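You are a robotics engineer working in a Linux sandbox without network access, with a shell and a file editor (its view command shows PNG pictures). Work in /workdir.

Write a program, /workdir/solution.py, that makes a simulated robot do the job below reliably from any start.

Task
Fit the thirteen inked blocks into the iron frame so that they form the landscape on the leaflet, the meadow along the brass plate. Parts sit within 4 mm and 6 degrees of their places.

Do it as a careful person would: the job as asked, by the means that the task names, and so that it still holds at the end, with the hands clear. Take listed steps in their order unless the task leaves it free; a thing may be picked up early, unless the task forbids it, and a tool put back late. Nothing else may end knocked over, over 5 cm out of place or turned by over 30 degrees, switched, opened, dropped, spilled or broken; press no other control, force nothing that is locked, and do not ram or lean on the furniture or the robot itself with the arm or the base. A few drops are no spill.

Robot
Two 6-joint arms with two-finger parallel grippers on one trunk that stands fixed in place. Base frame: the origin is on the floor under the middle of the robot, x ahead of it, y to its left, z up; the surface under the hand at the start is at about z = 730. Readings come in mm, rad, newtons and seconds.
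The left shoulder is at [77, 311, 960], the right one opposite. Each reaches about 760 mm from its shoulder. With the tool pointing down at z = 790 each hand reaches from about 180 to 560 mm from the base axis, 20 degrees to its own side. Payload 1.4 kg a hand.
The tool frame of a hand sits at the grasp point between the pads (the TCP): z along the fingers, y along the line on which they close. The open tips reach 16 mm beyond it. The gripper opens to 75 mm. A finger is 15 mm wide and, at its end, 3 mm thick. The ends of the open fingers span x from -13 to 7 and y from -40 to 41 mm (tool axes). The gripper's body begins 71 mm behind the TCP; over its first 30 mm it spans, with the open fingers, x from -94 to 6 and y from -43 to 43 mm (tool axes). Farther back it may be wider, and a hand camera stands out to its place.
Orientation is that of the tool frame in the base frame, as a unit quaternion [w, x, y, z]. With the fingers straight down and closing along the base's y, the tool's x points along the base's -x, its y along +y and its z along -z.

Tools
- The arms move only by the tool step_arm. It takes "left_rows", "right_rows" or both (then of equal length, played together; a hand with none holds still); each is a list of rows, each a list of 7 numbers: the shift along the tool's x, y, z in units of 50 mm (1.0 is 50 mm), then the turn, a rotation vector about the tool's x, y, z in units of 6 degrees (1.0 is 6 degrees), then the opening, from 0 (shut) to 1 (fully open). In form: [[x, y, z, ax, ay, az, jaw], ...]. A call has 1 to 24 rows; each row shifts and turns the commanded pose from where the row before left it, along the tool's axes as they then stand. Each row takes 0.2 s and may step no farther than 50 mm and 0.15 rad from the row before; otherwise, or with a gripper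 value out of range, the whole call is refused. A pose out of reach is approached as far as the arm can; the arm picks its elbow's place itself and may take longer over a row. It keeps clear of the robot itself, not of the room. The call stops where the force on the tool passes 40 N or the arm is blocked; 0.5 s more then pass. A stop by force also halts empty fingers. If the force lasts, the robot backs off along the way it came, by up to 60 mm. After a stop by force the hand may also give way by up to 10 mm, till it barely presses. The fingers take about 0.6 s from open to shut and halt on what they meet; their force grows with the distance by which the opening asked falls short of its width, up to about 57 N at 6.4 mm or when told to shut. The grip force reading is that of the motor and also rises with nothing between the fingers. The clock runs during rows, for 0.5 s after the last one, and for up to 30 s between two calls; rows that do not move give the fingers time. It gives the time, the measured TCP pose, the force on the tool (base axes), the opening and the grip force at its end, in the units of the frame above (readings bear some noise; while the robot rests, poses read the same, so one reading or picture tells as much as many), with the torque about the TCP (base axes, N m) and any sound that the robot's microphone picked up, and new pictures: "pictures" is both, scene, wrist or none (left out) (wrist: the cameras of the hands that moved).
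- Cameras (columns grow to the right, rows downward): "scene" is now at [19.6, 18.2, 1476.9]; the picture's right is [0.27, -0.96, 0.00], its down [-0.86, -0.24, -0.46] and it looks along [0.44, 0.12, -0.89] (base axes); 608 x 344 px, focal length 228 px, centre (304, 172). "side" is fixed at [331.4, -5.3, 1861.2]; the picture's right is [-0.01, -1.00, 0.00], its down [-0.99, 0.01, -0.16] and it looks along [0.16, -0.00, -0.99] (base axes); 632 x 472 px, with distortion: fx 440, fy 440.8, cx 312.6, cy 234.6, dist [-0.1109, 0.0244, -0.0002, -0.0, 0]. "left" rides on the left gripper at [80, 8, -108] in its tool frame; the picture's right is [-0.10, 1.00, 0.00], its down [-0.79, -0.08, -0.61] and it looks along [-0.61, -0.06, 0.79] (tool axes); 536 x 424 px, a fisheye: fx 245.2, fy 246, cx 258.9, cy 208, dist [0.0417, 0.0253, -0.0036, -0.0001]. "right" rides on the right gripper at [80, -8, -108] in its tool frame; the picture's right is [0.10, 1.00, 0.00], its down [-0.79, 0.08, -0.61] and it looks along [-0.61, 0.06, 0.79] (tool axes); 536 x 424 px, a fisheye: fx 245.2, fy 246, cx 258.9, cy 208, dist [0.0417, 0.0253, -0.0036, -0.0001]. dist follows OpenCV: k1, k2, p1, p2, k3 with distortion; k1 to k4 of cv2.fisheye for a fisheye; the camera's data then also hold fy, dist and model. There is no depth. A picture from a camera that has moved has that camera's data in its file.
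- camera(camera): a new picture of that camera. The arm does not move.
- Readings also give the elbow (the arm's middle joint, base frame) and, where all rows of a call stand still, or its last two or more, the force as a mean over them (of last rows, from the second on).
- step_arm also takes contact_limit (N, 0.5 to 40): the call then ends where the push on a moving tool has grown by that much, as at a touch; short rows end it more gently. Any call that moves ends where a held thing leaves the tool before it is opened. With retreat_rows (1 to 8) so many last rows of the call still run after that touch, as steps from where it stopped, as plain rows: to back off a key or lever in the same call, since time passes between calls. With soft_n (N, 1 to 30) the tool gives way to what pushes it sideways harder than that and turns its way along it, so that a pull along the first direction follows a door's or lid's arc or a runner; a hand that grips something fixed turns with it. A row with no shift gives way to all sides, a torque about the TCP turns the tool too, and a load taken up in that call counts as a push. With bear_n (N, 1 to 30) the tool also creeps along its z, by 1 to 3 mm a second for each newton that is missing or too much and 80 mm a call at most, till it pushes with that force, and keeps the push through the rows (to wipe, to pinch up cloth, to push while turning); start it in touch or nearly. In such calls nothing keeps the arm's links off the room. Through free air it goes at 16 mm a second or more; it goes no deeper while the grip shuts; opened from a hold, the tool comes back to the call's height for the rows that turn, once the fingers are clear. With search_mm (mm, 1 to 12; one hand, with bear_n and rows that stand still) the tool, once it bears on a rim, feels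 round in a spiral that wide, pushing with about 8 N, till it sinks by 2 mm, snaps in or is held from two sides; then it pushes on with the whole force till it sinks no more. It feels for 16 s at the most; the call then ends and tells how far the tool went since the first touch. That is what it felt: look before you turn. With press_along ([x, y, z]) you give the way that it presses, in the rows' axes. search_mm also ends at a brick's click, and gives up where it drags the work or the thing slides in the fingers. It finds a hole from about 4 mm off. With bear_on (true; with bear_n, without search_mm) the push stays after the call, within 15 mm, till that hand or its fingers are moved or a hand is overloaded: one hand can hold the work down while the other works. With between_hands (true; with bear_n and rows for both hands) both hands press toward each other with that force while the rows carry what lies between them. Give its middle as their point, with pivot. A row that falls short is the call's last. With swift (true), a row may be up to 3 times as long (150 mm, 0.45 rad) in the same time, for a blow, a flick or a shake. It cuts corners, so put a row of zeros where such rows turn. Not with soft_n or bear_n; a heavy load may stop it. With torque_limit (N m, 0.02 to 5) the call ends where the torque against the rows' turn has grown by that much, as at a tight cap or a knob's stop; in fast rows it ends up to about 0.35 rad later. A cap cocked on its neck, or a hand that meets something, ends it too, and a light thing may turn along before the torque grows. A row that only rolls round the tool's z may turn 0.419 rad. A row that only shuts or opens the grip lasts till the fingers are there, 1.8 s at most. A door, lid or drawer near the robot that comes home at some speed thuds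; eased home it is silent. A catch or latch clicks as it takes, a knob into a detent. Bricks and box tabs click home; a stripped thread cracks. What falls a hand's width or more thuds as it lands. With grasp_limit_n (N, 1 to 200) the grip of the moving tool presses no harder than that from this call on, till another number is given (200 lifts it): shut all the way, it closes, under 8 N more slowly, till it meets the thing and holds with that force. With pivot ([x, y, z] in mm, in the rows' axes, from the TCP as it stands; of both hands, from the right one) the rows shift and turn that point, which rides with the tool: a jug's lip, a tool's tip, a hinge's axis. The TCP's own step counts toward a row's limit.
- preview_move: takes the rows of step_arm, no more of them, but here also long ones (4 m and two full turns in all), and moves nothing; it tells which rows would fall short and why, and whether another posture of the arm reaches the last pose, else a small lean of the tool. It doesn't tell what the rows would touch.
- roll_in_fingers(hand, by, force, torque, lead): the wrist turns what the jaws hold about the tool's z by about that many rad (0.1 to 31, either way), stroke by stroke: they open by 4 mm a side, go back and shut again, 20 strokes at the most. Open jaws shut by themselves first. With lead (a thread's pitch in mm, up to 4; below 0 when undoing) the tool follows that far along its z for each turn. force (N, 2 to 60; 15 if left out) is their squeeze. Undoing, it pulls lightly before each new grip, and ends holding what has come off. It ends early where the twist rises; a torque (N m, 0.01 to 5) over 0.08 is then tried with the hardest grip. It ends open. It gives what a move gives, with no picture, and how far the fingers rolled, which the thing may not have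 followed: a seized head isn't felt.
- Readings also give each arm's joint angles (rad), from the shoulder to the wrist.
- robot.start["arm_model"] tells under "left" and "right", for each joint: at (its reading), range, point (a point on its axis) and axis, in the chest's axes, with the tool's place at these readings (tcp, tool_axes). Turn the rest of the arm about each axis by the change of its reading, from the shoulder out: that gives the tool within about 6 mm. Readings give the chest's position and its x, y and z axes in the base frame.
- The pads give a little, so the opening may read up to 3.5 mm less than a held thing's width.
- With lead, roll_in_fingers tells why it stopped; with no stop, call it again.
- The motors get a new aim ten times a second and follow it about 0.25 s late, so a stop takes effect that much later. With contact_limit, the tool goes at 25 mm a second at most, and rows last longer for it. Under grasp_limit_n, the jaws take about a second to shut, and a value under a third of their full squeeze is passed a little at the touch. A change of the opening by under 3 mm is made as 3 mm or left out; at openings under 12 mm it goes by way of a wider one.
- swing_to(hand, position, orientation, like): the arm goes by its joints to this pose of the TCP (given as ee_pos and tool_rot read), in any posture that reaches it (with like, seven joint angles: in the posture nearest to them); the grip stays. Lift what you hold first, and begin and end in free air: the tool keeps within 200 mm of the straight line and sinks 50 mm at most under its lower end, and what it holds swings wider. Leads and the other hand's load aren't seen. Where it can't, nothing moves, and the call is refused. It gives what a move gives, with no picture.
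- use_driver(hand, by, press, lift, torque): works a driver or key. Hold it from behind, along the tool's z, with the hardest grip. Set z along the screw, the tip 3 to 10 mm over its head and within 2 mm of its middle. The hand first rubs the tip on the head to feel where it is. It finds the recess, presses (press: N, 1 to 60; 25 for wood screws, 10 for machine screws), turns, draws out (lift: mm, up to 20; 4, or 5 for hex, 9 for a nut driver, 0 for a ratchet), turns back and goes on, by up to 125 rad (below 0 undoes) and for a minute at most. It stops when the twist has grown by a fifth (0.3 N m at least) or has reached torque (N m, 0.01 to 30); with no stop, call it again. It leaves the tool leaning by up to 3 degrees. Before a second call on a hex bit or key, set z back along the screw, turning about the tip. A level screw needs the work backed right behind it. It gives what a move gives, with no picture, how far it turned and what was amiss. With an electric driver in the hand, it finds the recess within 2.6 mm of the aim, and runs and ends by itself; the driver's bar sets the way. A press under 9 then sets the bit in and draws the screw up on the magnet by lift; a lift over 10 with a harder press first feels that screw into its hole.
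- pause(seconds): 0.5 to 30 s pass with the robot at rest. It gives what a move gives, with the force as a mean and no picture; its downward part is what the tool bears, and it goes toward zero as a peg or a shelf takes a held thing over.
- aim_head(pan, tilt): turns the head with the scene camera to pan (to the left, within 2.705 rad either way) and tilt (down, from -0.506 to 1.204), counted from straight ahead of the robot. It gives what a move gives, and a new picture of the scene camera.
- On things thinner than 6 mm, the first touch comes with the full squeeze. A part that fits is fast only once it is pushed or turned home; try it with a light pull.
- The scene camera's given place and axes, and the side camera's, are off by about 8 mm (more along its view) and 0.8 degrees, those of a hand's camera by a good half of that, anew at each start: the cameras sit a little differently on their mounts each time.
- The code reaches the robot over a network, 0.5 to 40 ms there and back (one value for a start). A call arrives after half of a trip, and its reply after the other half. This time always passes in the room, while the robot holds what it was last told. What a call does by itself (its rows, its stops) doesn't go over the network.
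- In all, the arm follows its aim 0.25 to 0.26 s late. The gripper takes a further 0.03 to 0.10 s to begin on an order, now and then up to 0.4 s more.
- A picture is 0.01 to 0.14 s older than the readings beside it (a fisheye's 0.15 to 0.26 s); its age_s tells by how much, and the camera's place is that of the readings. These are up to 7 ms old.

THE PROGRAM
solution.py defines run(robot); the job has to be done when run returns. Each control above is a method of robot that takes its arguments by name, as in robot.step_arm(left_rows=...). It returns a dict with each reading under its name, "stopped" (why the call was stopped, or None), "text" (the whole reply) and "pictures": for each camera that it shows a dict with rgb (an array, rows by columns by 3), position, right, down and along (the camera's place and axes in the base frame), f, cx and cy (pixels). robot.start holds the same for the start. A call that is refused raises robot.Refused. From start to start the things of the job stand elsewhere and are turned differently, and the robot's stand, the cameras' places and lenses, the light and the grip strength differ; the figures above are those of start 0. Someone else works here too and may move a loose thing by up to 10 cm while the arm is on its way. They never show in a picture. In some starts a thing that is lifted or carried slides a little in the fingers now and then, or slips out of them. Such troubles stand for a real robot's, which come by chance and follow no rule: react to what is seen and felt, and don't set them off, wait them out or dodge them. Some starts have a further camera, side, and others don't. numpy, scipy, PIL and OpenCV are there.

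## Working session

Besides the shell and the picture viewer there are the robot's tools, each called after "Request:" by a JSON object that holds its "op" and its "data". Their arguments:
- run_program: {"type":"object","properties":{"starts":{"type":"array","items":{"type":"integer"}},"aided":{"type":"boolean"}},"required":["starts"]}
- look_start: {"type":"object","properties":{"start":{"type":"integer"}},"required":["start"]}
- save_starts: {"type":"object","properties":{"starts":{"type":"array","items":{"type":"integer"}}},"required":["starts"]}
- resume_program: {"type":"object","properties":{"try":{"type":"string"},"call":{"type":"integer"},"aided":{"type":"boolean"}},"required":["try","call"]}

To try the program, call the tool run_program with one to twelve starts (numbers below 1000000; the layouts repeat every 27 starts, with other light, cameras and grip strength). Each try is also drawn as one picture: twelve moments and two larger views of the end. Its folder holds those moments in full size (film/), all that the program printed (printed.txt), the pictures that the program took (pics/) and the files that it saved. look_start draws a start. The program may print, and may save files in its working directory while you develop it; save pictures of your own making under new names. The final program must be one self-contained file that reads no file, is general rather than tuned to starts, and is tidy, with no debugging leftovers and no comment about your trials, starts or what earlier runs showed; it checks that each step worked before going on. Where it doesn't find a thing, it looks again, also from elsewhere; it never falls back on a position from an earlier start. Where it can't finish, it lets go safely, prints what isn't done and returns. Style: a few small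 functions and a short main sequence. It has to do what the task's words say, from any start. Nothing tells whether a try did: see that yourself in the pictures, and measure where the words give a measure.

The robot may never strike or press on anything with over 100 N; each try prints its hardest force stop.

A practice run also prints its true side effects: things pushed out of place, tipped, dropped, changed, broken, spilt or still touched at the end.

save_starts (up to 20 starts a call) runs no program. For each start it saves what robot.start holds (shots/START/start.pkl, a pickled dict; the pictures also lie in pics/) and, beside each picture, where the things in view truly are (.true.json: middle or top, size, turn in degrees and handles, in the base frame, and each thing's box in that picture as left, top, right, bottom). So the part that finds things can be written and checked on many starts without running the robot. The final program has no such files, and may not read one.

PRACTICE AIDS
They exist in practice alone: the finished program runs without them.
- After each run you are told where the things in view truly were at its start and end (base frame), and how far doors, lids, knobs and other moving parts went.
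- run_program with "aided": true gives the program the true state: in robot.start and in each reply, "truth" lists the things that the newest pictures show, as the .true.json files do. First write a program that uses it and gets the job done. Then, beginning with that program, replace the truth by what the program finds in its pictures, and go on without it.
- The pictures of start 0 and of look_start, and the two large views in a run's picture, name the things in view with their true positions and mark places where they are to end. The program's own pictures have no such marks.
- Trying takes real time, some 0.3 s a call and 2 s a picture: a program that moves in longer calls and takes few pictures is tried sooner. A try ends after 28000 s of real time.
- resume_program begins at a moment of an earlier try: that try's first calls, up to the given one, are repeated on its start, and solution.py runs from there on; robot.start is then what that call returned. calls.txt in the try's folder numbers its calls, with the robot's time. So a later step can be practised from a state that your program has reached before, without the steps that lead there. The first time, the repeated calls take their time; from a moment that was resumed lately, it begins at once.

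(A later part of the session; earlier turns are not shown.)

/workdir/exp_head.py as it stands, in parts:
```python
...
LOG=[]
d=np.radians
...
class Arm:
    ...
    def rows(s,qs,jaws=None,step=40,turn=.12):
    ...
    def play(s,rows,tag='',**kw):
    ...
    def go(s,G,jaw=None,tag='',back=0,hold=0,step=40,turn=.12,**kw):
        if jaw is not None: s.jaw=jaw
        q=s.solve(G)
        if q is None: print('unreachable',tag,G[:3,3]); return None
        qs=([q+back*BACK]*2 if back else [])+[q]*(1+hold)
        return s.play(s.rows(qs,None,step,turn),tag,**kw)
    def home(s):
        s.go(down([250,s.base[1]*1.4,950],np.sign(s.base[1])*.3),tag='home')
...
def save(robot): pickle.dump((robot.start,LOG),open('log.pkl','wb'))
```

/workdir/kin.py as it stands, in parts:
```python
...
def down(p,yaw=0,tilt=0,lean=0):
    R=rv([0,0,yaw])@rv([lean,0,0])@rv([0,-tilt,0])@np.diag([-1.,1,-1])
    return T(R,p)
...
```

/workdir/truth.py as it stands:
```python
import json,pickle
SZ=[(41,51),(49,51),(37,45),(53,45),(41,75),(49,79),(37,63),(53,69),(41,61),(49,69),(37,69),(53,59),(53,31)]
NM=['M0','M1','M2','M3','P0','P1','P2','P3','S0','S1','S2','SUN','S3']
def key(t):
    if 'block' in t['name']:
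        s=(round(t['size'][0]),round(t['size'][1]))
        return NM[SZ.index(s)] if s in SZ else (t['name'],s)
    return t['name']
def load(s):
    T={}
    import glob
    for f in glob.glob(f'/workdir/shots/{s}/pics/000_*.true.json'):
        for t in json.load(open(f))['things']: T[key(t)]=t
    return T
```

```bash
cd /workdir && cat t5.py t6.py; cat exp2.py; ls runs/004_start0 runs/004_start0/pics | head -40; python3 -c "
import json
print(json.dumps(json.load(open('shots/0/pics/000_side.true.json')))[:2500])"
```

```text
from t3 import *
import scipy.sparse as sp, scipy.sparse.linalg as sl, trk
FR['floor']=float(sys.argv[3]); MODEL['frame']=frame_model()
# re-initialise poor pictures from a richer error model
for h in('left','right'):
    K=Kin(st,h); idx=[i for i in out if LOG[i]['h']==h]
    Fs={i:feats(K,LOG[i]) for i in idx}
    q={i:refit(LOG[i],out[i][0],[2])[2] for i in idx}
    F=lambda i:np.c_[Fs[i][0],adj(inv(Fs[i][1])@T(p=K.pt[0]))]
    for it in range(2):
        good=[i for i in idx if q[i]<.42]; Wt=np.array([1,1,1,200,200,200.])
        A=np.vstack([F(i)*Wt[:,None] for i in good]); b=np.concatenate([log6(inv(Fs[i][1])@out[i][0])*Wt for i in good])
        pr=np.r_[[.05]*12,[8]*3,[.01]*3,[10]*3,[.02]*3]; x=np.linalg.solve(A.T@A+np.diag(1/pr**2),A.T@b)
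        for i in idx:
          for k in range(1 if q[i]<.42 else 6):
            C,obs,m=refit(LOG[i],Fs[i][1]@exp6(F(i)@x)@exp6(np.random.randn(6)*[2,2,2,.01,.01,.01]*(k>0)),(6,4,3,2,2,2))
            if m<q[i]+.01: out[i]=(C,obs);q[i]=m
    print(h,np.round([q[i] for i in idx],2))
idx=[i for i in out if refit(LOG[i],out[i][0],[2])[2]<.5]
names=list(W); W0={n:W[n].copy() for n in W}
for it in range(3):
    col={}; 
    def c(k,n=1):
        if k not in col: col[k]=sum(len(v) for v in col.values())+np.arange(n)
        return col[k]
    rows=[];cols=[];vals=[];rr=[];ww=[];N=0
    def put(r,cc,V):
        rows.append(np.repeat(r,len(cc)));cols.append(np.tile(cc,len(r)));vals.append(V.ravel())
    for i in idx:
        e=LOG[i];p=e['r']['pictures'][e['h']];mask=finger_mask(p,e['r'][e['h']+'_width']);C=out[i][0]
        Ms={n:inv(C)@W[n] for n in W}
        for n in W:
            E=visible(p,n,Ms[n],[(k,Ms[k]) for k in W if k!=n and np.linalg.norm(W[k][:3,3]-W[n][:3,3])<200],mask)
            E=E[np.linalg.norm(ap(Ms[n],E[:,:3]),axis=1)<330]
            if len(E)<5: continue
            u,nn,J,off,g=measure(p,Ms[n],E,2); r=N+np.arange(len(E));N+=len(E)
            put(r,c(('c',i),6),-J@adj(inv(Ms[n])));put(r,c(('o',n),6),J)
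            for eid in np.unique(E[:,13]):
                k=E[:,13]==eid; kind=E[k,12][0]
                if kind==2: continue
                nrm=np.cross(E[k,3:6][0],UP); dn=J[k,:3]@nrm
                if n=='frame': put(r[k],c(('f',int(eid)//4,int(eid)%2 if eid<16 else int(eid))),dn); put(r[k],c(('fz',int(eid)//4)),J[k,2])
                else:
                    put(r[k],c(('inset',kind)),dn);put(r[k],c(('z',kind)),J[k,2]);put(r[k],c(('bias',kind,e['h'])),np.sign(dn))
                    if kind==0:
                        s=E[k,:3]@E[k,3:6][0]; s=(s-np.mean([*POLY[n][int(eid)]@E[k,3:5][:1].T,*POLY[n][(int(eid)+1)%4]@E[k,3:5][:1].T]))/25
                        put(r[k],c(('e',n,int(eid)),2),np.c_[dn,dn*s])
            rr.append(off);ww.append(np.minimum(g,2)*np.where(np.isin(E[:,12],(0,3,5)),1,.3))
    NC=sum(len(v) for v in col.values())
    A=sp.csr_matrix((np.concatenate(vals),(np.concatenate(rows),np.concatenate(cols))),(N,NC));r=np.concatenate(rr);w0=np.concatenate(ww)
    pr=np.zeros(NC);x0=np.zeros(NC)
    for k,v in col.items():
        if k[0]=='c': pr[v]=[20]*3+[.1]*3
        elif k[0]=='o': pr[v]=[.1,.1,.02,.0003,.0003,.003];x0[v]=log6(inv(W[k[1]])@W0[k[1]])
        elif k[0]=='e': pr[v]=.15
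        else: pr[v]=2
    x=np.zeros(NC)
    for _ in range(4):
        w=w0/(1+((r-A@x)/.4)**2); H=(A.T@sp.diags(w)@A).toarray()+np.diag(1/pr**2); x=np.linalg.solve(H,A.T@(w*r)+x0/pr**2)
    for k,v in col.items():
        if k[0]=='c': out[k[1]]=(out[k[1]][0]@exp6(x[v]),None)
        if k[0]=='o': W[k[1]]=W[k[1]]@exp6(x[v])
    print('med',np.median(np.abs(r-A@x)))
for k in sorted((k for k in col if k[0] not in 'coe'),key=str): print(k,x[col[k]])
for n in POLY: print(n,[x[col['e',n,j]].round(2).tolist() for j in range(4)],log6(inv(W0[n])@W[n])[:3])
pickle.dump((W,{i:out[i] for i in idx}),open(f'runs/{run}/fit.pkl','wb'))
from t3 import *
import scipy.sparse as sp, scipy.sparse.linalg as sl, trk
FR['floor']=float(sys.argv[3]); MODEL['frame']=frame_model()
# re-initialise poor pictures from a richer error model
for h in('left','right'):
    K=Kin(st,h); idx=[i for i in out if LOG[i]['h']==h]
    Fs={i:feats(K,LOG[i]) for i in idx}
    q={i:refit(LOG[i],out[i][0],[2])[2] for i in idx}
    F=lambda i:np.c_[Fs[i][0],adj(inv(Fs[i][1])@T(p=K.pt[0]))]
    for it in range(2):
        good=[i for i in idx if q[i]<.42]; Wt=np.array([1,1,1,200,200,200.])
        A=np.vstack([F(i)*Wt[:,None] for i in good]); b=np.concatenate([log6(inv(Fs[i][1])@out[i][0])*Wt for i in good])
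        pr=np.r_[[.05]*12,[8]*3,[.01]*3,[10]*3,[.02]*3]; x=np.linalg.solve(A.T@A+np.diag(1/pr**2),A.T@b)
        for i in idx:
          for k in range(1 if q[i]<.42 else 6):
            C,obs,m=refit(LOG[i],Fs[i][1]@exp6(F(i)@x)@exp6(np.random.randn(6)*[2,2,2,.01,.01,.01]*(k>0)),(6,4,3,2,2,2))
            if m<q[i]+.01: out[i]=(C,obs);q[i]=m
    print(h,np.round([q[i] for i in idx],2))
idx=[i for i in out if refit(LOG[i],out[i][0],[2])[2]<.5]
names=list(W); W0={n:W[n].copy() for n in W}
for it in range(3):
    col={}; 
    def c(k,n=1):
        if k not in col: col[k]=sum(len(v) for v in col.values())+np.arange(n)
        return col[k]
    rows=[];cols=[];vals=[];rr=[];ww=[];N=0
    def put(r,cc,V):
        rows.append(np.repeat(r,len(cc)));cols.append(np.tile(cc,len(r)));vals.append(V.ravel())
    for i in idx:
        e=LOG[i];p=e['r']['pictures'][e['h']];mask=finger_mask(p,e['r'][e['h']+'_width']);C=out[i][0]
        Ms={n:inv(C)@W[n] for n in W}
        for n in W:
            E=visible(p,n,Ms[n],[(k,Ms[k]) for k in W if k!=n and np.linalg.norm(W[k][:3,3]-W[n][:3,3])<200],mask)
            E=E[np.linalg.norm(ap(Ms[n],E[:,:3]),axis=1)<330]
            if len(E)<5: continue
            u,nn,J,off,g=measure(p,Ms[n],E,2); r=N+np.arange(len(E));N+=len(E)
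            put(r,c(('c',i),6),-J@adj(inv(Ms[n])));put(r,c(('o',n),6),J)
            for eid in np.unique(E[:,13]):
                k=E[:,13]==eid; kind=E[k,12][0]
                if kind==2: continue
                nrm=np.cross(E[k,3:6][0],UP); dn=J[k,:3]@nrm
                if n=='frame': put(r[k],c(('f',int(eid)//4,int(eid)%2 if eid<16 else int(eid))),dn); put(r[k],c(('fz',int(eid)//4)),J[k,2])
                else:
                    put(r[k],c(('inset',kind)),dn);put(r[k],c(('z',kind)),J[k,2]);put(r[k],c(('bias',kind,e['h'])),np.sign(dn))
                    if kind<2:
                        s=E[k,:3]@E[k,3:6][0]; s=(s-np.mean([*POLY[n][int(eid)%4]@E[k,3:5][:1].T,*POLY[n][(int(eid)+1)%4]@E[k,3:5][:1].T]))/25
                        put(r[k],c(('e',n,int(eid)%4),2),np.c_[dn,dn*s])
            rr.append(off);ww.append(np.minimum(g,2)*np.where(np.isin(E[:,12],(0,3,5)),1,.3))
    NC=sum(len(v) for v in col.values())
    A=sp.csr_matrix((np.concatenate(vals),(np.concatenate(rows),np.concatenate(cols))),(N,NC));r=np.concatenate(rr);w0=np.concatenate(ww)
    pr=np.zeros(NC);x0=np.zeros(NC)
    for k,v in col.items():
        if k[0]=='c': pr[v]=[20]*3+[.1]*3
        elif k[0]=='o': pr[v]=[.1,.1,.02,.0003,.0003,.003];x0[v]=log6(inv(W[k[1]])@W0[k[1]])
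        elif k[0]=='e': pr[v]=3 if k[2] in(0,2) else .1
        else: pr[v]=2
    x=np.zeros(NC)
    for _ in range(4):
        w=w0/(1+((r-A@x)/.4)**2); H=(A.T@sp.diags(w)@A).toarray()+np.diag(1/pr**2); x=np.linalg.solve(H,A.T@(w*r)+x0/pr**2)
    for k,v in col.items():
        if k[0]=='c': out[k[1]]=(out[k[1]][0]@exp6(x[v]),None)
        if k[0]=='o': W[k[1]]=W[k[1]]@exp6(x[v])
    print('med',np.median(np.abs(r-A@x)))
for k in sorted((k for k in col if k[0] not in 'coe'),key=str): print(k,x[col[k]])
for n in POLY: print(n,[x[col['e',n,j]].round(2).tolist() for j in range(4)],log6(inv(W0[n])@W[n])[:3])
pickle.dump((W,{i:out[i] for i in idx}),open(f'runs/{run}/fit.pkl','wb'))
for n in POLY:
    P=POLY[n];L=[]
    for j in range(4):
        a,b=P[j],P[(j+1)%4];t=(b-a)/np.linalg.norm(b-a);nr=np.array([t[1],-t[0]]);o,s=x[col['e',n,j]];o+=x[col['inset',0]][0];h=np.linalg.norm(b-a)/50
        L.append((a+nr*(o-s*h),b+nr*(o+s*h)))
    Q=[]
    for j in range(4):
        (a,b),(c_,d_)=L[j-1],L[j];k=np.linalg.solve(np.c_[b-a,c_-d_],c_-a);Q.append(a+k[0]*(b-a))
    Q=np.array(Q);R=inset(Q,-.4)
    print(n,'size',np.ptp(Q,axis=0),'left h',(R[3,1]-R[0,1]).round(2),'right h',(R[2,1]-R[1,1]).round(2),'rise bottom',(R[1,1]-R[0,1]).round(2),'rise top',(R[2,1]-R[3,1]).round(2))
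def run(robot):
    L=Arm(robot,'left');R=Arm(robot,'right')
    rng=np.random.default_rng(1)
    try:
        print(robot.preview_move(left_rows=[[1,0,0,0,0,0,1]]))
        L.home();R.home()
        for pan,tilt in((0,1.05),(.4,1.0),(-.4,1.0)):
            r=robot.aim_head(pan=pan,tilt=tilt); LOG.append(dict(tag='head',h=None,cmd=None,r=dict(r)))
        truth=robot.start['truth']
        F=[t for t in truth if t['name']=='iron frame'][0]
        for A,sg in((L,1),(R,-1)):
            for p,t in(([280,400,900],0),([500,400,900],15),([520,170,900],20),([300,150,900],0)):
                p=np.array(p)*[1,sg,1]
                A.go(down(p,A.heading(p),d(t)),tag='survey',back=1,hold=1,pictures='wrist')
            for b in truth:
                if 'block' not in b['name'] or b['centre'][1]*sg<F['centre'][1]*sg: continue
                for dy in(0,50,-50):
                    c=np.array(b['centre']); hd=A.heading(c)
                    for t in range(-5,41,5):
                        G=down([0,0,0],hd+d(dy),d(t))
                        G[:3,3]=[c[0],c[1],760]-G[:3,:3]@[20,0,50]
                        G[2,3]=max(G[2,3],805+max(0,t-20))
                        if A.solve(G) is not None: break
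                    else: continue
                    A.go(G,tag='block',back=1,hold=1,pictures='wrist')
            for i in range(12):
                for _ in range(50):
                    p=np.array(F['centre'])+[rng.uniform(-70,70),rng.uniform(-70,70),rng.uniform(55,110)]
                    G=down(p,A.heading(p)+d(rng.uniform(-100,100)),d(rng.uniform(-15,25)))
                    if A.solve(G) is not None: break
                A.go(G,tag='frame',back=1,hold=1,pictures='wrist')
                if i%4==0: A.go(G,tag='frame2',back=-1,hold=1,pictures='wrist'); A.go(G,tag='frame3',back=1,hold=1,pictures='wrist')
            for j in(.75,.5,.25,0): A.go(G,jaw=j,tag='jaw',hold=3,pictures='wrist')
            A.jaw=1
            A.go(down([640,A.base[1]*.2,900],A.heading([800,0]),d(40)),tag='leaf',pictures='wrist',hold=1)
            A.home()
        L.go(down([380,60,860],d(-20)),tag='fingers')
        for p,y in(([380,-60,880],90),([400,-70,850],80),([320,-70,880],70)):
            R.go(down(p,d(y),d(10)),tag='fingers',pictures='wrist',hold=1)
        R.home();L.home()
    finally:
        save(robot)
runs/004_start0:
calls.txt
film
film.png
fit.pkl
log.pkl
pics
printed.txt
solution.py

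runs/004_start0/pics:
000_left.json
000_left.png
000_right.json
000_right.png
000_scene.json
000_scene.png
000_side.json
000_side.png
004_scene.json
004_scene.png
005_scene.json
005_scene.png
006_scene.json
006_scene.png
007_left.json
007_left.png
008_left.json
008_left.png
009_left.json
009_left.png
011_left.json
011_left.png
012_left.json
012_left.png
014_left.json
014_left.png
015_left.json
015_left.png
017_left.json
{"time_s": 0.0, "things": [{"name": "iron frame", "centre": [460.0, 50.0, 746.0], "size": [213.0, 179.0, 17.0], "yaw": -11.0, "tilt": 0, "foot_top_z": [738.0, 755.0], "box": [247, 210, 331, 305]}, {"name": "meadow block", "centre": [471.0, -322.0, 749.0], "size": [41.0, 51.0, 22.0], "yaw": -137.0, "tilt": 0, "foot_top_z": [738.0, 760.0], "box": [421, 241, 448, 264]}, {"name": "mountain block", "centre": [472.0, -118.0, 749.0], "size": [41.0, 75.0, 22.0], "yaw": -94.0, "tilt": 0, "foot_top_z": [738.0, 760.0], "box": [346, 237, 365, 266]}, {"name": "sky block", "centre": [682.0, 136.0, 749.0], "size": [41.0, 61.0, 22.0], "yaw": -34.0, "tilt": 0, "foot_top_z": [738.0, 760.0], "box": [241, 159, 263, 186]}, {"name": "meadow block", "centre": [615.0, -167.0, 749.0], "size": [49.0, 51.0, 22.0], "yaw": 31.0, "tilt": 0, "foot_top_z": [738.0, 760.0], "box": [365, 183, 387, 210]}, {"name": "mountain block", "centre": [472.0, 218.0, 749.0], "size": [49.0, 79.0, 22.0], "yaw": -92.0, "tilt": 0, "foot_top_z": [738.0, 760.0], "box": [213, 236, 233, 269]}, {"name": "sky block", "centre": [697.0, -278.0, 749.0], "size": [49.0, 69.0, 22.0], "yaw": 27.0, "tilt": 0, "foot_top_z": [738.0, 760.0], "box": [397, 151, 421, 181]}, {"name": "meadow block", "centre": [524.0, -218.0, 749.0], "size": [37.0, 45.0, 22.0], "yaw": 179.0, "tilt": 0, "foot_top_z": [738.0, 760.0], "box": [384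, 223, 404, 239]}, {"name": "mountain block", "centre": [578.0, 394.0, 749.0], "size": [37.0, 63.0, 22.0], "yaw": -95.0, "tilt": 0, "foot_top_z": [738.0, 760.0], "box": [147, 201, 168, 225]}, {"name": "sky block", "centre": [563.0, -331.0, 749.0], "size": [37.0, 69.0, 22.0], "yaw": 50.0, "tilt": 0, "foot_top_z": [738.0, 760.0], "box": [422, 206, 451, 231]}, {"name": "meadow block", "centre": [472.0, 394.0, 749.0], "size": [53.0, 45.0, 22.0], "yaw": -178.0, "tilt": 0, "foot_top_z": [738.0, 760.0], "box": [146, 242, 165, 264]}, {"name": "mountain block", "centre": [653.0, 311.0, 749.0], "size": [53.0, 69.0, 22.0], "yaw": 36.0, "tilt": 0, "foot_top_z": [738.0, 760.0], "box": [183, 168, 202, 200]}, {"name": "sun block", "centre": [472.0, 306.0, 749.0], "size": [53.0, 59.0, 22.0], "yaw": -85.0, "tilt": 0, "foot_top_z": [738.0, 760.0], "box": [177, 242, 201, 264]}, {"name": "sky block", "centre": [659.0, -48.0, 749.0], "size": [53.0, 31.0, 22.0], "yaw": -31.0, "tilt": 0, "foot_top_z": [738.0, 760.0], "box": [316, 168, 337, 191]}, {"name": "yellow t-shirt", "centre": [581.0, 547.0, 763.0], "corners": [[552.0, 453
```

View /workdir/start0/pics/000_side.png

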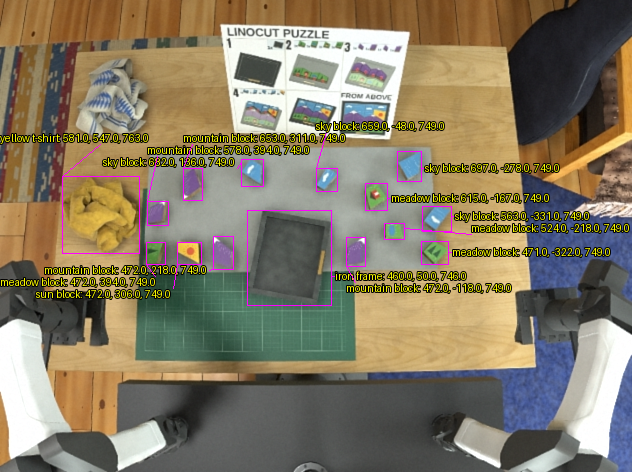

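```bash
cd /workdir && cat > exp3.py <<'EOF'
def run(robot):
    L=Arm(robot,'left');R=Arm(robot,'right')
    global print
    P=print; print=lambda *a,**k:None
    try:
        L.home();R.home()
        for A,p,y,t in((L,[440,80,850],-70,5),(R,[480,-20,850],0,25)):
            G=down(p,d(y),d(t)); A.go(G,tag='pre',hold=2); q0=A.q.copy()
            sg=np.array([1,1,1,1,1,1.])
            seq=list(np.arange(0,49,4))+list(np.arange(44,-49,-4))+list(np.arange(-44,1,4))
            for s in seq: A.play(A.rows([q0+sg*s*1e-3]),'stair')
            r=robot.pause(seconds=3); LOG.append(dict(tag='pause',h=A.h,cmd=A.cmd,q=A.q,r=dict(r)))
            for j in range(6):
                for s in(40,40,-40,-40,0):
                    q=q0.copy();q[j]+=s*1e-3; A.play(A.rows([q]),'single%d'%j)
            rng=np.random.default_rng(0)
            for i in range(40):
                q=q0+rng.uniform(-1,1,6)*.03; n=1+i%2*3
                a=A.q.copy(); A.play(A.rows([a+(q-a)*(k+1)/n for k in range(n)]),'rand')
            r=robot.swing_to(hand=A.h,position=list(map(float,G[:3,3])),orientation=list(map(float,np.roll(Rot.from_matrix(G[:3,:3]).as_quat(),1))))
            A.q=q0;A.cmd=G; LOG.append(dict(tag='swing',h=A.h,cmd=A.cmd,q=A.q,r=dict(r))); P(r['text'])
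            for s in(40,0,-40,0): A.play(A.rows([q0+sg*s*1e-3]*2),'afterswing')
            A.home()
        # touch the board
        A=L
        for p,y,t in(([420,330,0],0,0),([560,300,0],0,45)):
            A.go(down([p[0],p[1],860],d(y),d(t)),tag='pre',hold=2)
            for z in range(800,715,-4):
                r=A.go(down([p[0],p[1],z],d(y),d(t)),tag='touch%d'%t,**({'pictures':'wrist'} if z%20==0 else {}))
                if r['stopped'] or r['left_ft_force'][2]>22: P(r['text']);break
            A.go(down([p[0],p[1],860],d(y),d(t)),tag='pre',hold=2)
        A.go(down([420,330,800],0,0),tag='pre',hold=2)
        r=A.go(down([420,330,720],0,0),tag='limit',contact_limit=5); P(r['text'])
        for i in range(2): A.play([[0,0,0,0,0,0,1]]*3,'stay')
        A.play([[0,0,-.5,0,0,0,1]]*2+[[0,0,0,0,0,0,1]]*3,'up')
        A.play([[0,0,.5,0,0,0,1]]+[[0,0,0,0,0,0,1]]*3,'dn')
    finally:
        save(robot)
EOF
cat kin.py exp_head.py exp3.py > solution.py
python3 - <<'EOF'
from truth import *
import numpy as np
for s in range(27):
    T=load(s)
    print(s,[(k,v['centre'],v.get('size'),v.get('yaw')) for k,v in T.items() if k not in NM and k!='iron frame'])
EOF
```

```text
0 [('yellow t-shirt', [581.0, 547.0, 763.0], None, None)]
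1 [('gray project board', [540.0, 0.0, 734.0], [760.0, 330.0, 8.0], -90.0)]
2 [('yellow t-shirt', [531.0, 497.0, 763.0], None, None)]
3 [('yellow t-shirt', [581.0, 597.0, 763.0], None, None), ('gray project board', [590.0, 100.0, 734.0], [760.0, 330.0, 8.0], -90.0)]
4 [('gray project board', [540.0, 0.0, 734.0], [760.0, 330.0, 8.0], -90.0)]
5 [('gray project board', [540.0, 0.0, 734.0], [760.0, 330.0, 8.0], -90.0), ('yellow t-shirt', [531.0, 497.0, 763.0], None, None)]
6 [('yellow t-shirt', [531.0, 447.0, 763.0], None, None), ('gray project board', [540.0, -50.0, 734.0], [760.0, 330.0, 8.0], -90.0)]
7 [('yellow t-shirt', [581.0, 547.0, 763.0], None, None)]
8 [('yellow t-shirt', [531.0, 397.0, 763.0], None, None), ('gray project board', [540.0, -100.0, 734.0], [760.0, 330.0, 8.0], -90.0)]
9 [('gray project board', [540.0, 100.0, 734.0], [760.0, 330.0, 8.0], -90.0), ('yellow t-shirt', [531.0, 597.0, 763.0], None, None)]
10 [('gray project board', [540.0, 0.0, 734.0], [760.0, 330.0, 8.0], -90.0)]
11 [('gray project board', [540.0, 100.0, 734.0], [760.0, 330.0, 8.0], -90.0)]
12 [('gray project board', [540.0, 50.0, 734.0], [760.0, 330.0, 8.0], -90.0)]
13 [('gray project board', [540.0, 100.0, 734.0], [760.0, 330.0, 8.0], -90.0)]
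14 [('gray project board', [540.0, 0.0, 734.0], [760.0, 330.0, 8.0], -90.0)]
15 [('gray project board', [590.0, 0.0, 734.0], [760.0, 330.0, 8.0], -90.0)]
16 [('gray project board', [540.0, 0.0, 734.0], [760.0, 330.0, 8.0], -90.0)]
17 [('yellow t-shirt', [531.0, 447.0, 763.0], None, None), ('gray project board', [540.0, -50.0, 734.0], [760.0, 330.0, 8.0], -90.0)]
18 [('gray project board', [540.0, 100.0, 734.0], [760.0, 330.0, 8.0], -90.0)]
19 [('gray project board', [590.0, 50.0, 734.0], [760.0, 330.0, 8.0], -90.0)]
20 [('yellow t-shirt', [531.0, 597.0, 763.0], None, None)]
21 [('gray project board', [540.0, 100.0, 734.0], [760.0, 330.0, 8.0], -90.0)]
22 [('gray project board', [540.0, 50.0, 734.0], [760.0, 330.0, 8.0], -90.0)]
23 [('gray project board', [540.0, 100.0, 734.0], [760.0, 330.0, 8.0], -90.0)]
24 [('gray project board', [540.0, 0.0, 734.0], [760.0, 330.0, 8.0], -90.0)]
25 [('gray project board', [540.0, 0.0, 734.0], [760.0, 330.0, 8.0], -90.0)]
26 [('yellow t-shirt', [531.0, 547.0, 763.0], None, None), ('gray project board', [518.0, 42.0, 734.0], [760.0, 330.0, 8.0], -92.0)]
```

Request:
{"op": "run_program", "data": {"starts": [0], "aided": true}}

```text
start 0: the program ran to its end; ended at 280 s after 310 calls; force stops 0; side effects: none; picture: runs/005_start0/film.png
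truly, at the start (base frame, mm): iron frame middle [460.0, 50.0, 746.0], turned -11.0 degrees; meadow block middle [471.0, -322.0, 749.0], turned -137.0 degrees; mountain block middle [472.0, -118.0, 749.0], turned -94.0 degrees; sky block middle [682.0, 136.0, 749.0], turned -34.0 degrees; meadow block middle [615.0, -167.0, 749.0], turned 31.0 degrees; mountain block middle [472.0, 218.0, 749.0], turned -92.0 degrees; sky block middle [697.0, -278.0, 749.0], turned 27.0 degrees; meadow block middle [524.0, -218.0, 749.0], turned 179.0 degrees; mountain block middle [578.0, 394.0, 749.0], turned -95.0 degrees; sky block middle [563.0, -331.0, 749.0], turned 50.0 degrees; meadow block middle [472.0, 394.0, 749.0], turned -178.0 degrees; mountain block middle [653.0, 311.0, 749.0], turned 36.0 degrees; sun block middle [472.0, 306.0, 749.0], turned -85.0 degrees; sky block middle [659.0, -48.0, 749.0], turned -31.0 degrees; yellow t-shirt middle [581.0, 547.0, 763.0], its own corners (two of the hem, then the upper outer ends) [[628.0, 530.0, 731.0], [563.0, 535.0, 731.0], [496.0, 530.0, 731.0], [645.0, 585.0, 731.0]], the middle of its top edge [538.0, 544.0, 770.0], 18% lying open
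truly, at the end (base frame, mm): iron frame middle [460.0, 50.0, 746.0], turned -11.0 degrees; meadow block middle [471.0, -322.0, 749.0], turned -137.0 degrees; mountain block middle [472.0, -118.0, 749.0], turned -94.0 degrees; sky block middle [682.0, 136.0, 749.0], turned -34.0 degrees; meadow block middle [615.0, -167.0, 749.0], turned 31.0 degrees; mountain block middle [472.0, 218.0, 749.0], turned -92.0 degrees; sky block middle [697.0, -278.0, 749.0], turned 27.0 degrees; meadow block middle [524.0, -218.0, 749.0], turned 179.0 degrees; mountain block middle [578.0, 394.0, 749.0], turned -95.0 degrees; sky block middle [563.0, -331.0, 749.0], turned 50.0 degrees; meadow block middle [472.0, 394.0, 749.0], turned -178.0 degrees; mountain block middle [653.0, 311.0, 749.0], turned 36.0 degrees; sun block middle [475.0, 305.0, 749.0], turned -84.0 degrees; sky block middle [659.0, -48.0, 749.0], turned -31.0 degrees; yellow t-shirt middle [581.0, 547.0, 763.0], its own corners (two of the hem, then the upper outer ends) [[628.0, 530.0, 731.0], [563.0, 535.0, 731.0], [496.0, 530.0, 731.0], [645.0, 585.0, 731.0]], the middle of its top edge [538.0, 544.0, 770.0], 18% lying open; gray project board middle [590.0, 50.0, 734.0], turned -90.0 degrees
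t: 107.5
left_ee_pos: [443.8, 81.9, 855.0]
left_tool_rot: [0.042, 0.565, 0.823, -0.022]
left_ft_force: [0.4, 1.1, 1.2]
left_wrist_torque: [-0.01, 0.01, -0.04]
left_width: 75.1
left_grasp_force: 0.1
left_joint angles: [0.559, 0.796, 0.0, 1.201, 1.063, 1.522, -0.644]
left_elbow: [237.0, 190.0, 1145.2]
right_ee_pos: [248.2, -419.4, 949.2]
right_tool_rot: [-0.003, 0.148, 0.989, 0.002]
right_ft_force: [0.6, -1.2, 0.3]
right_wrist_torque: [0.01, 0.02, 0.04]
right_width: 75.1
right_grasp_force: 0.0
right_joint angles: [-0.522, -0.009, 0.0, 1.958, 1.199, 1.571, -0.225]
right_elbow: [75.0, -309.0, 1224.0]
chest position: [-0.1, 0.0, 959.9]
chest axes: [[1.0, 0.0, 0.0], [0.0, 1.0, 0.0], [0.0, 0.0, 1.0]]
head pan, tilt: [0.271, 1.098]
t: 221.7
left_ee_pos: [250.3, 420.2, 947.6]
left_tool_rot: [-0.001, -0.144, 0.99, -0.002]
left_ft_force: [0.6, 0.5, -0.1]
left_wrist_torque: [0.02, 0.01, -0.06]
left_width: 75.1
left_grasp_force: 0.1
left_joint angles: [-0.522, -0.005, 0.0, 1.96, 1.189, 1.567, -0.23]
left_elbow: [76.1, 308.9, 1223.9]
right_ee_pos: [482.1, -21.8, 854.2]
right_tool_rot: [0.218, 0.006, 0.976, 0.0]
right_ft_force: [0.9, 0.2, 1.4]
right_wrist_torque: [0.0, 0.03, -0.06]
right_width: 75.1
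right_grasp_force: 0.0
right_joint angles: [0.618, 0.787, 0.0, 1.241, 0.749, 1.822, 0.585]
right_elbow: [229.0, -180.1, 1146.2]
chest position: [-0.1, 0.0, 959.9]
chest axes: [[1.0, 0.0, 0.0], [0.0, 1.0, 0.0], [0.0, 0.0, 1.0]]
head pan, tilt: [0.271, 1.098]
t: 274.8
left_ee_pos: [426.1, 328.5, 753.2]
left_tool_rot: [0.008, -0.003, 1.0, -0.001]
left_ft_force: [0.3, -0.2, -0.1]
left_wrist_torque: [0.06, 0.02, 0.04]
left_width: 75.1
left_grasp_force: 0.0
left_joint angles: [-0.072, 0.784, 0.0, 1.677, 0.663, 1.569, -0.065]
left_elbow: [265.9, 315.1, 1147.0]
right_ee_pos: [251.7, -421.7, 949.5]
right_tool_rot: [-0.001, 0.149, 0.989, -0.004]
right_ft_force: [0.4, -0.6, 0.2]
right_wrist_torque: [-0.02, 0.0, -0.01]
right_width: 75.1
right_grasp_force: 0.0
right_joint angles: [-0.517, -0.003, 0.0, 1.95, 1.192, 1.58, -0.218]
right_elbow: [77.1, -308.9, 1224.1]
left joints allow a turn about the tool's z of: [2.094, -2.094]
chest position: [-0.1, 0.0, 959.9]
chest axes: [[1.0, 0.0, 0.0], [0.0, 1.0, 0.0], [0.0, 0.0, 1.0]]
head pan, tilt: [0.271, 1.098]
stopped in row 3 (left hand): the force on the tool changed by as much as was asked; the commanded pose now lies on the row's line, as far along as the tool got
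```

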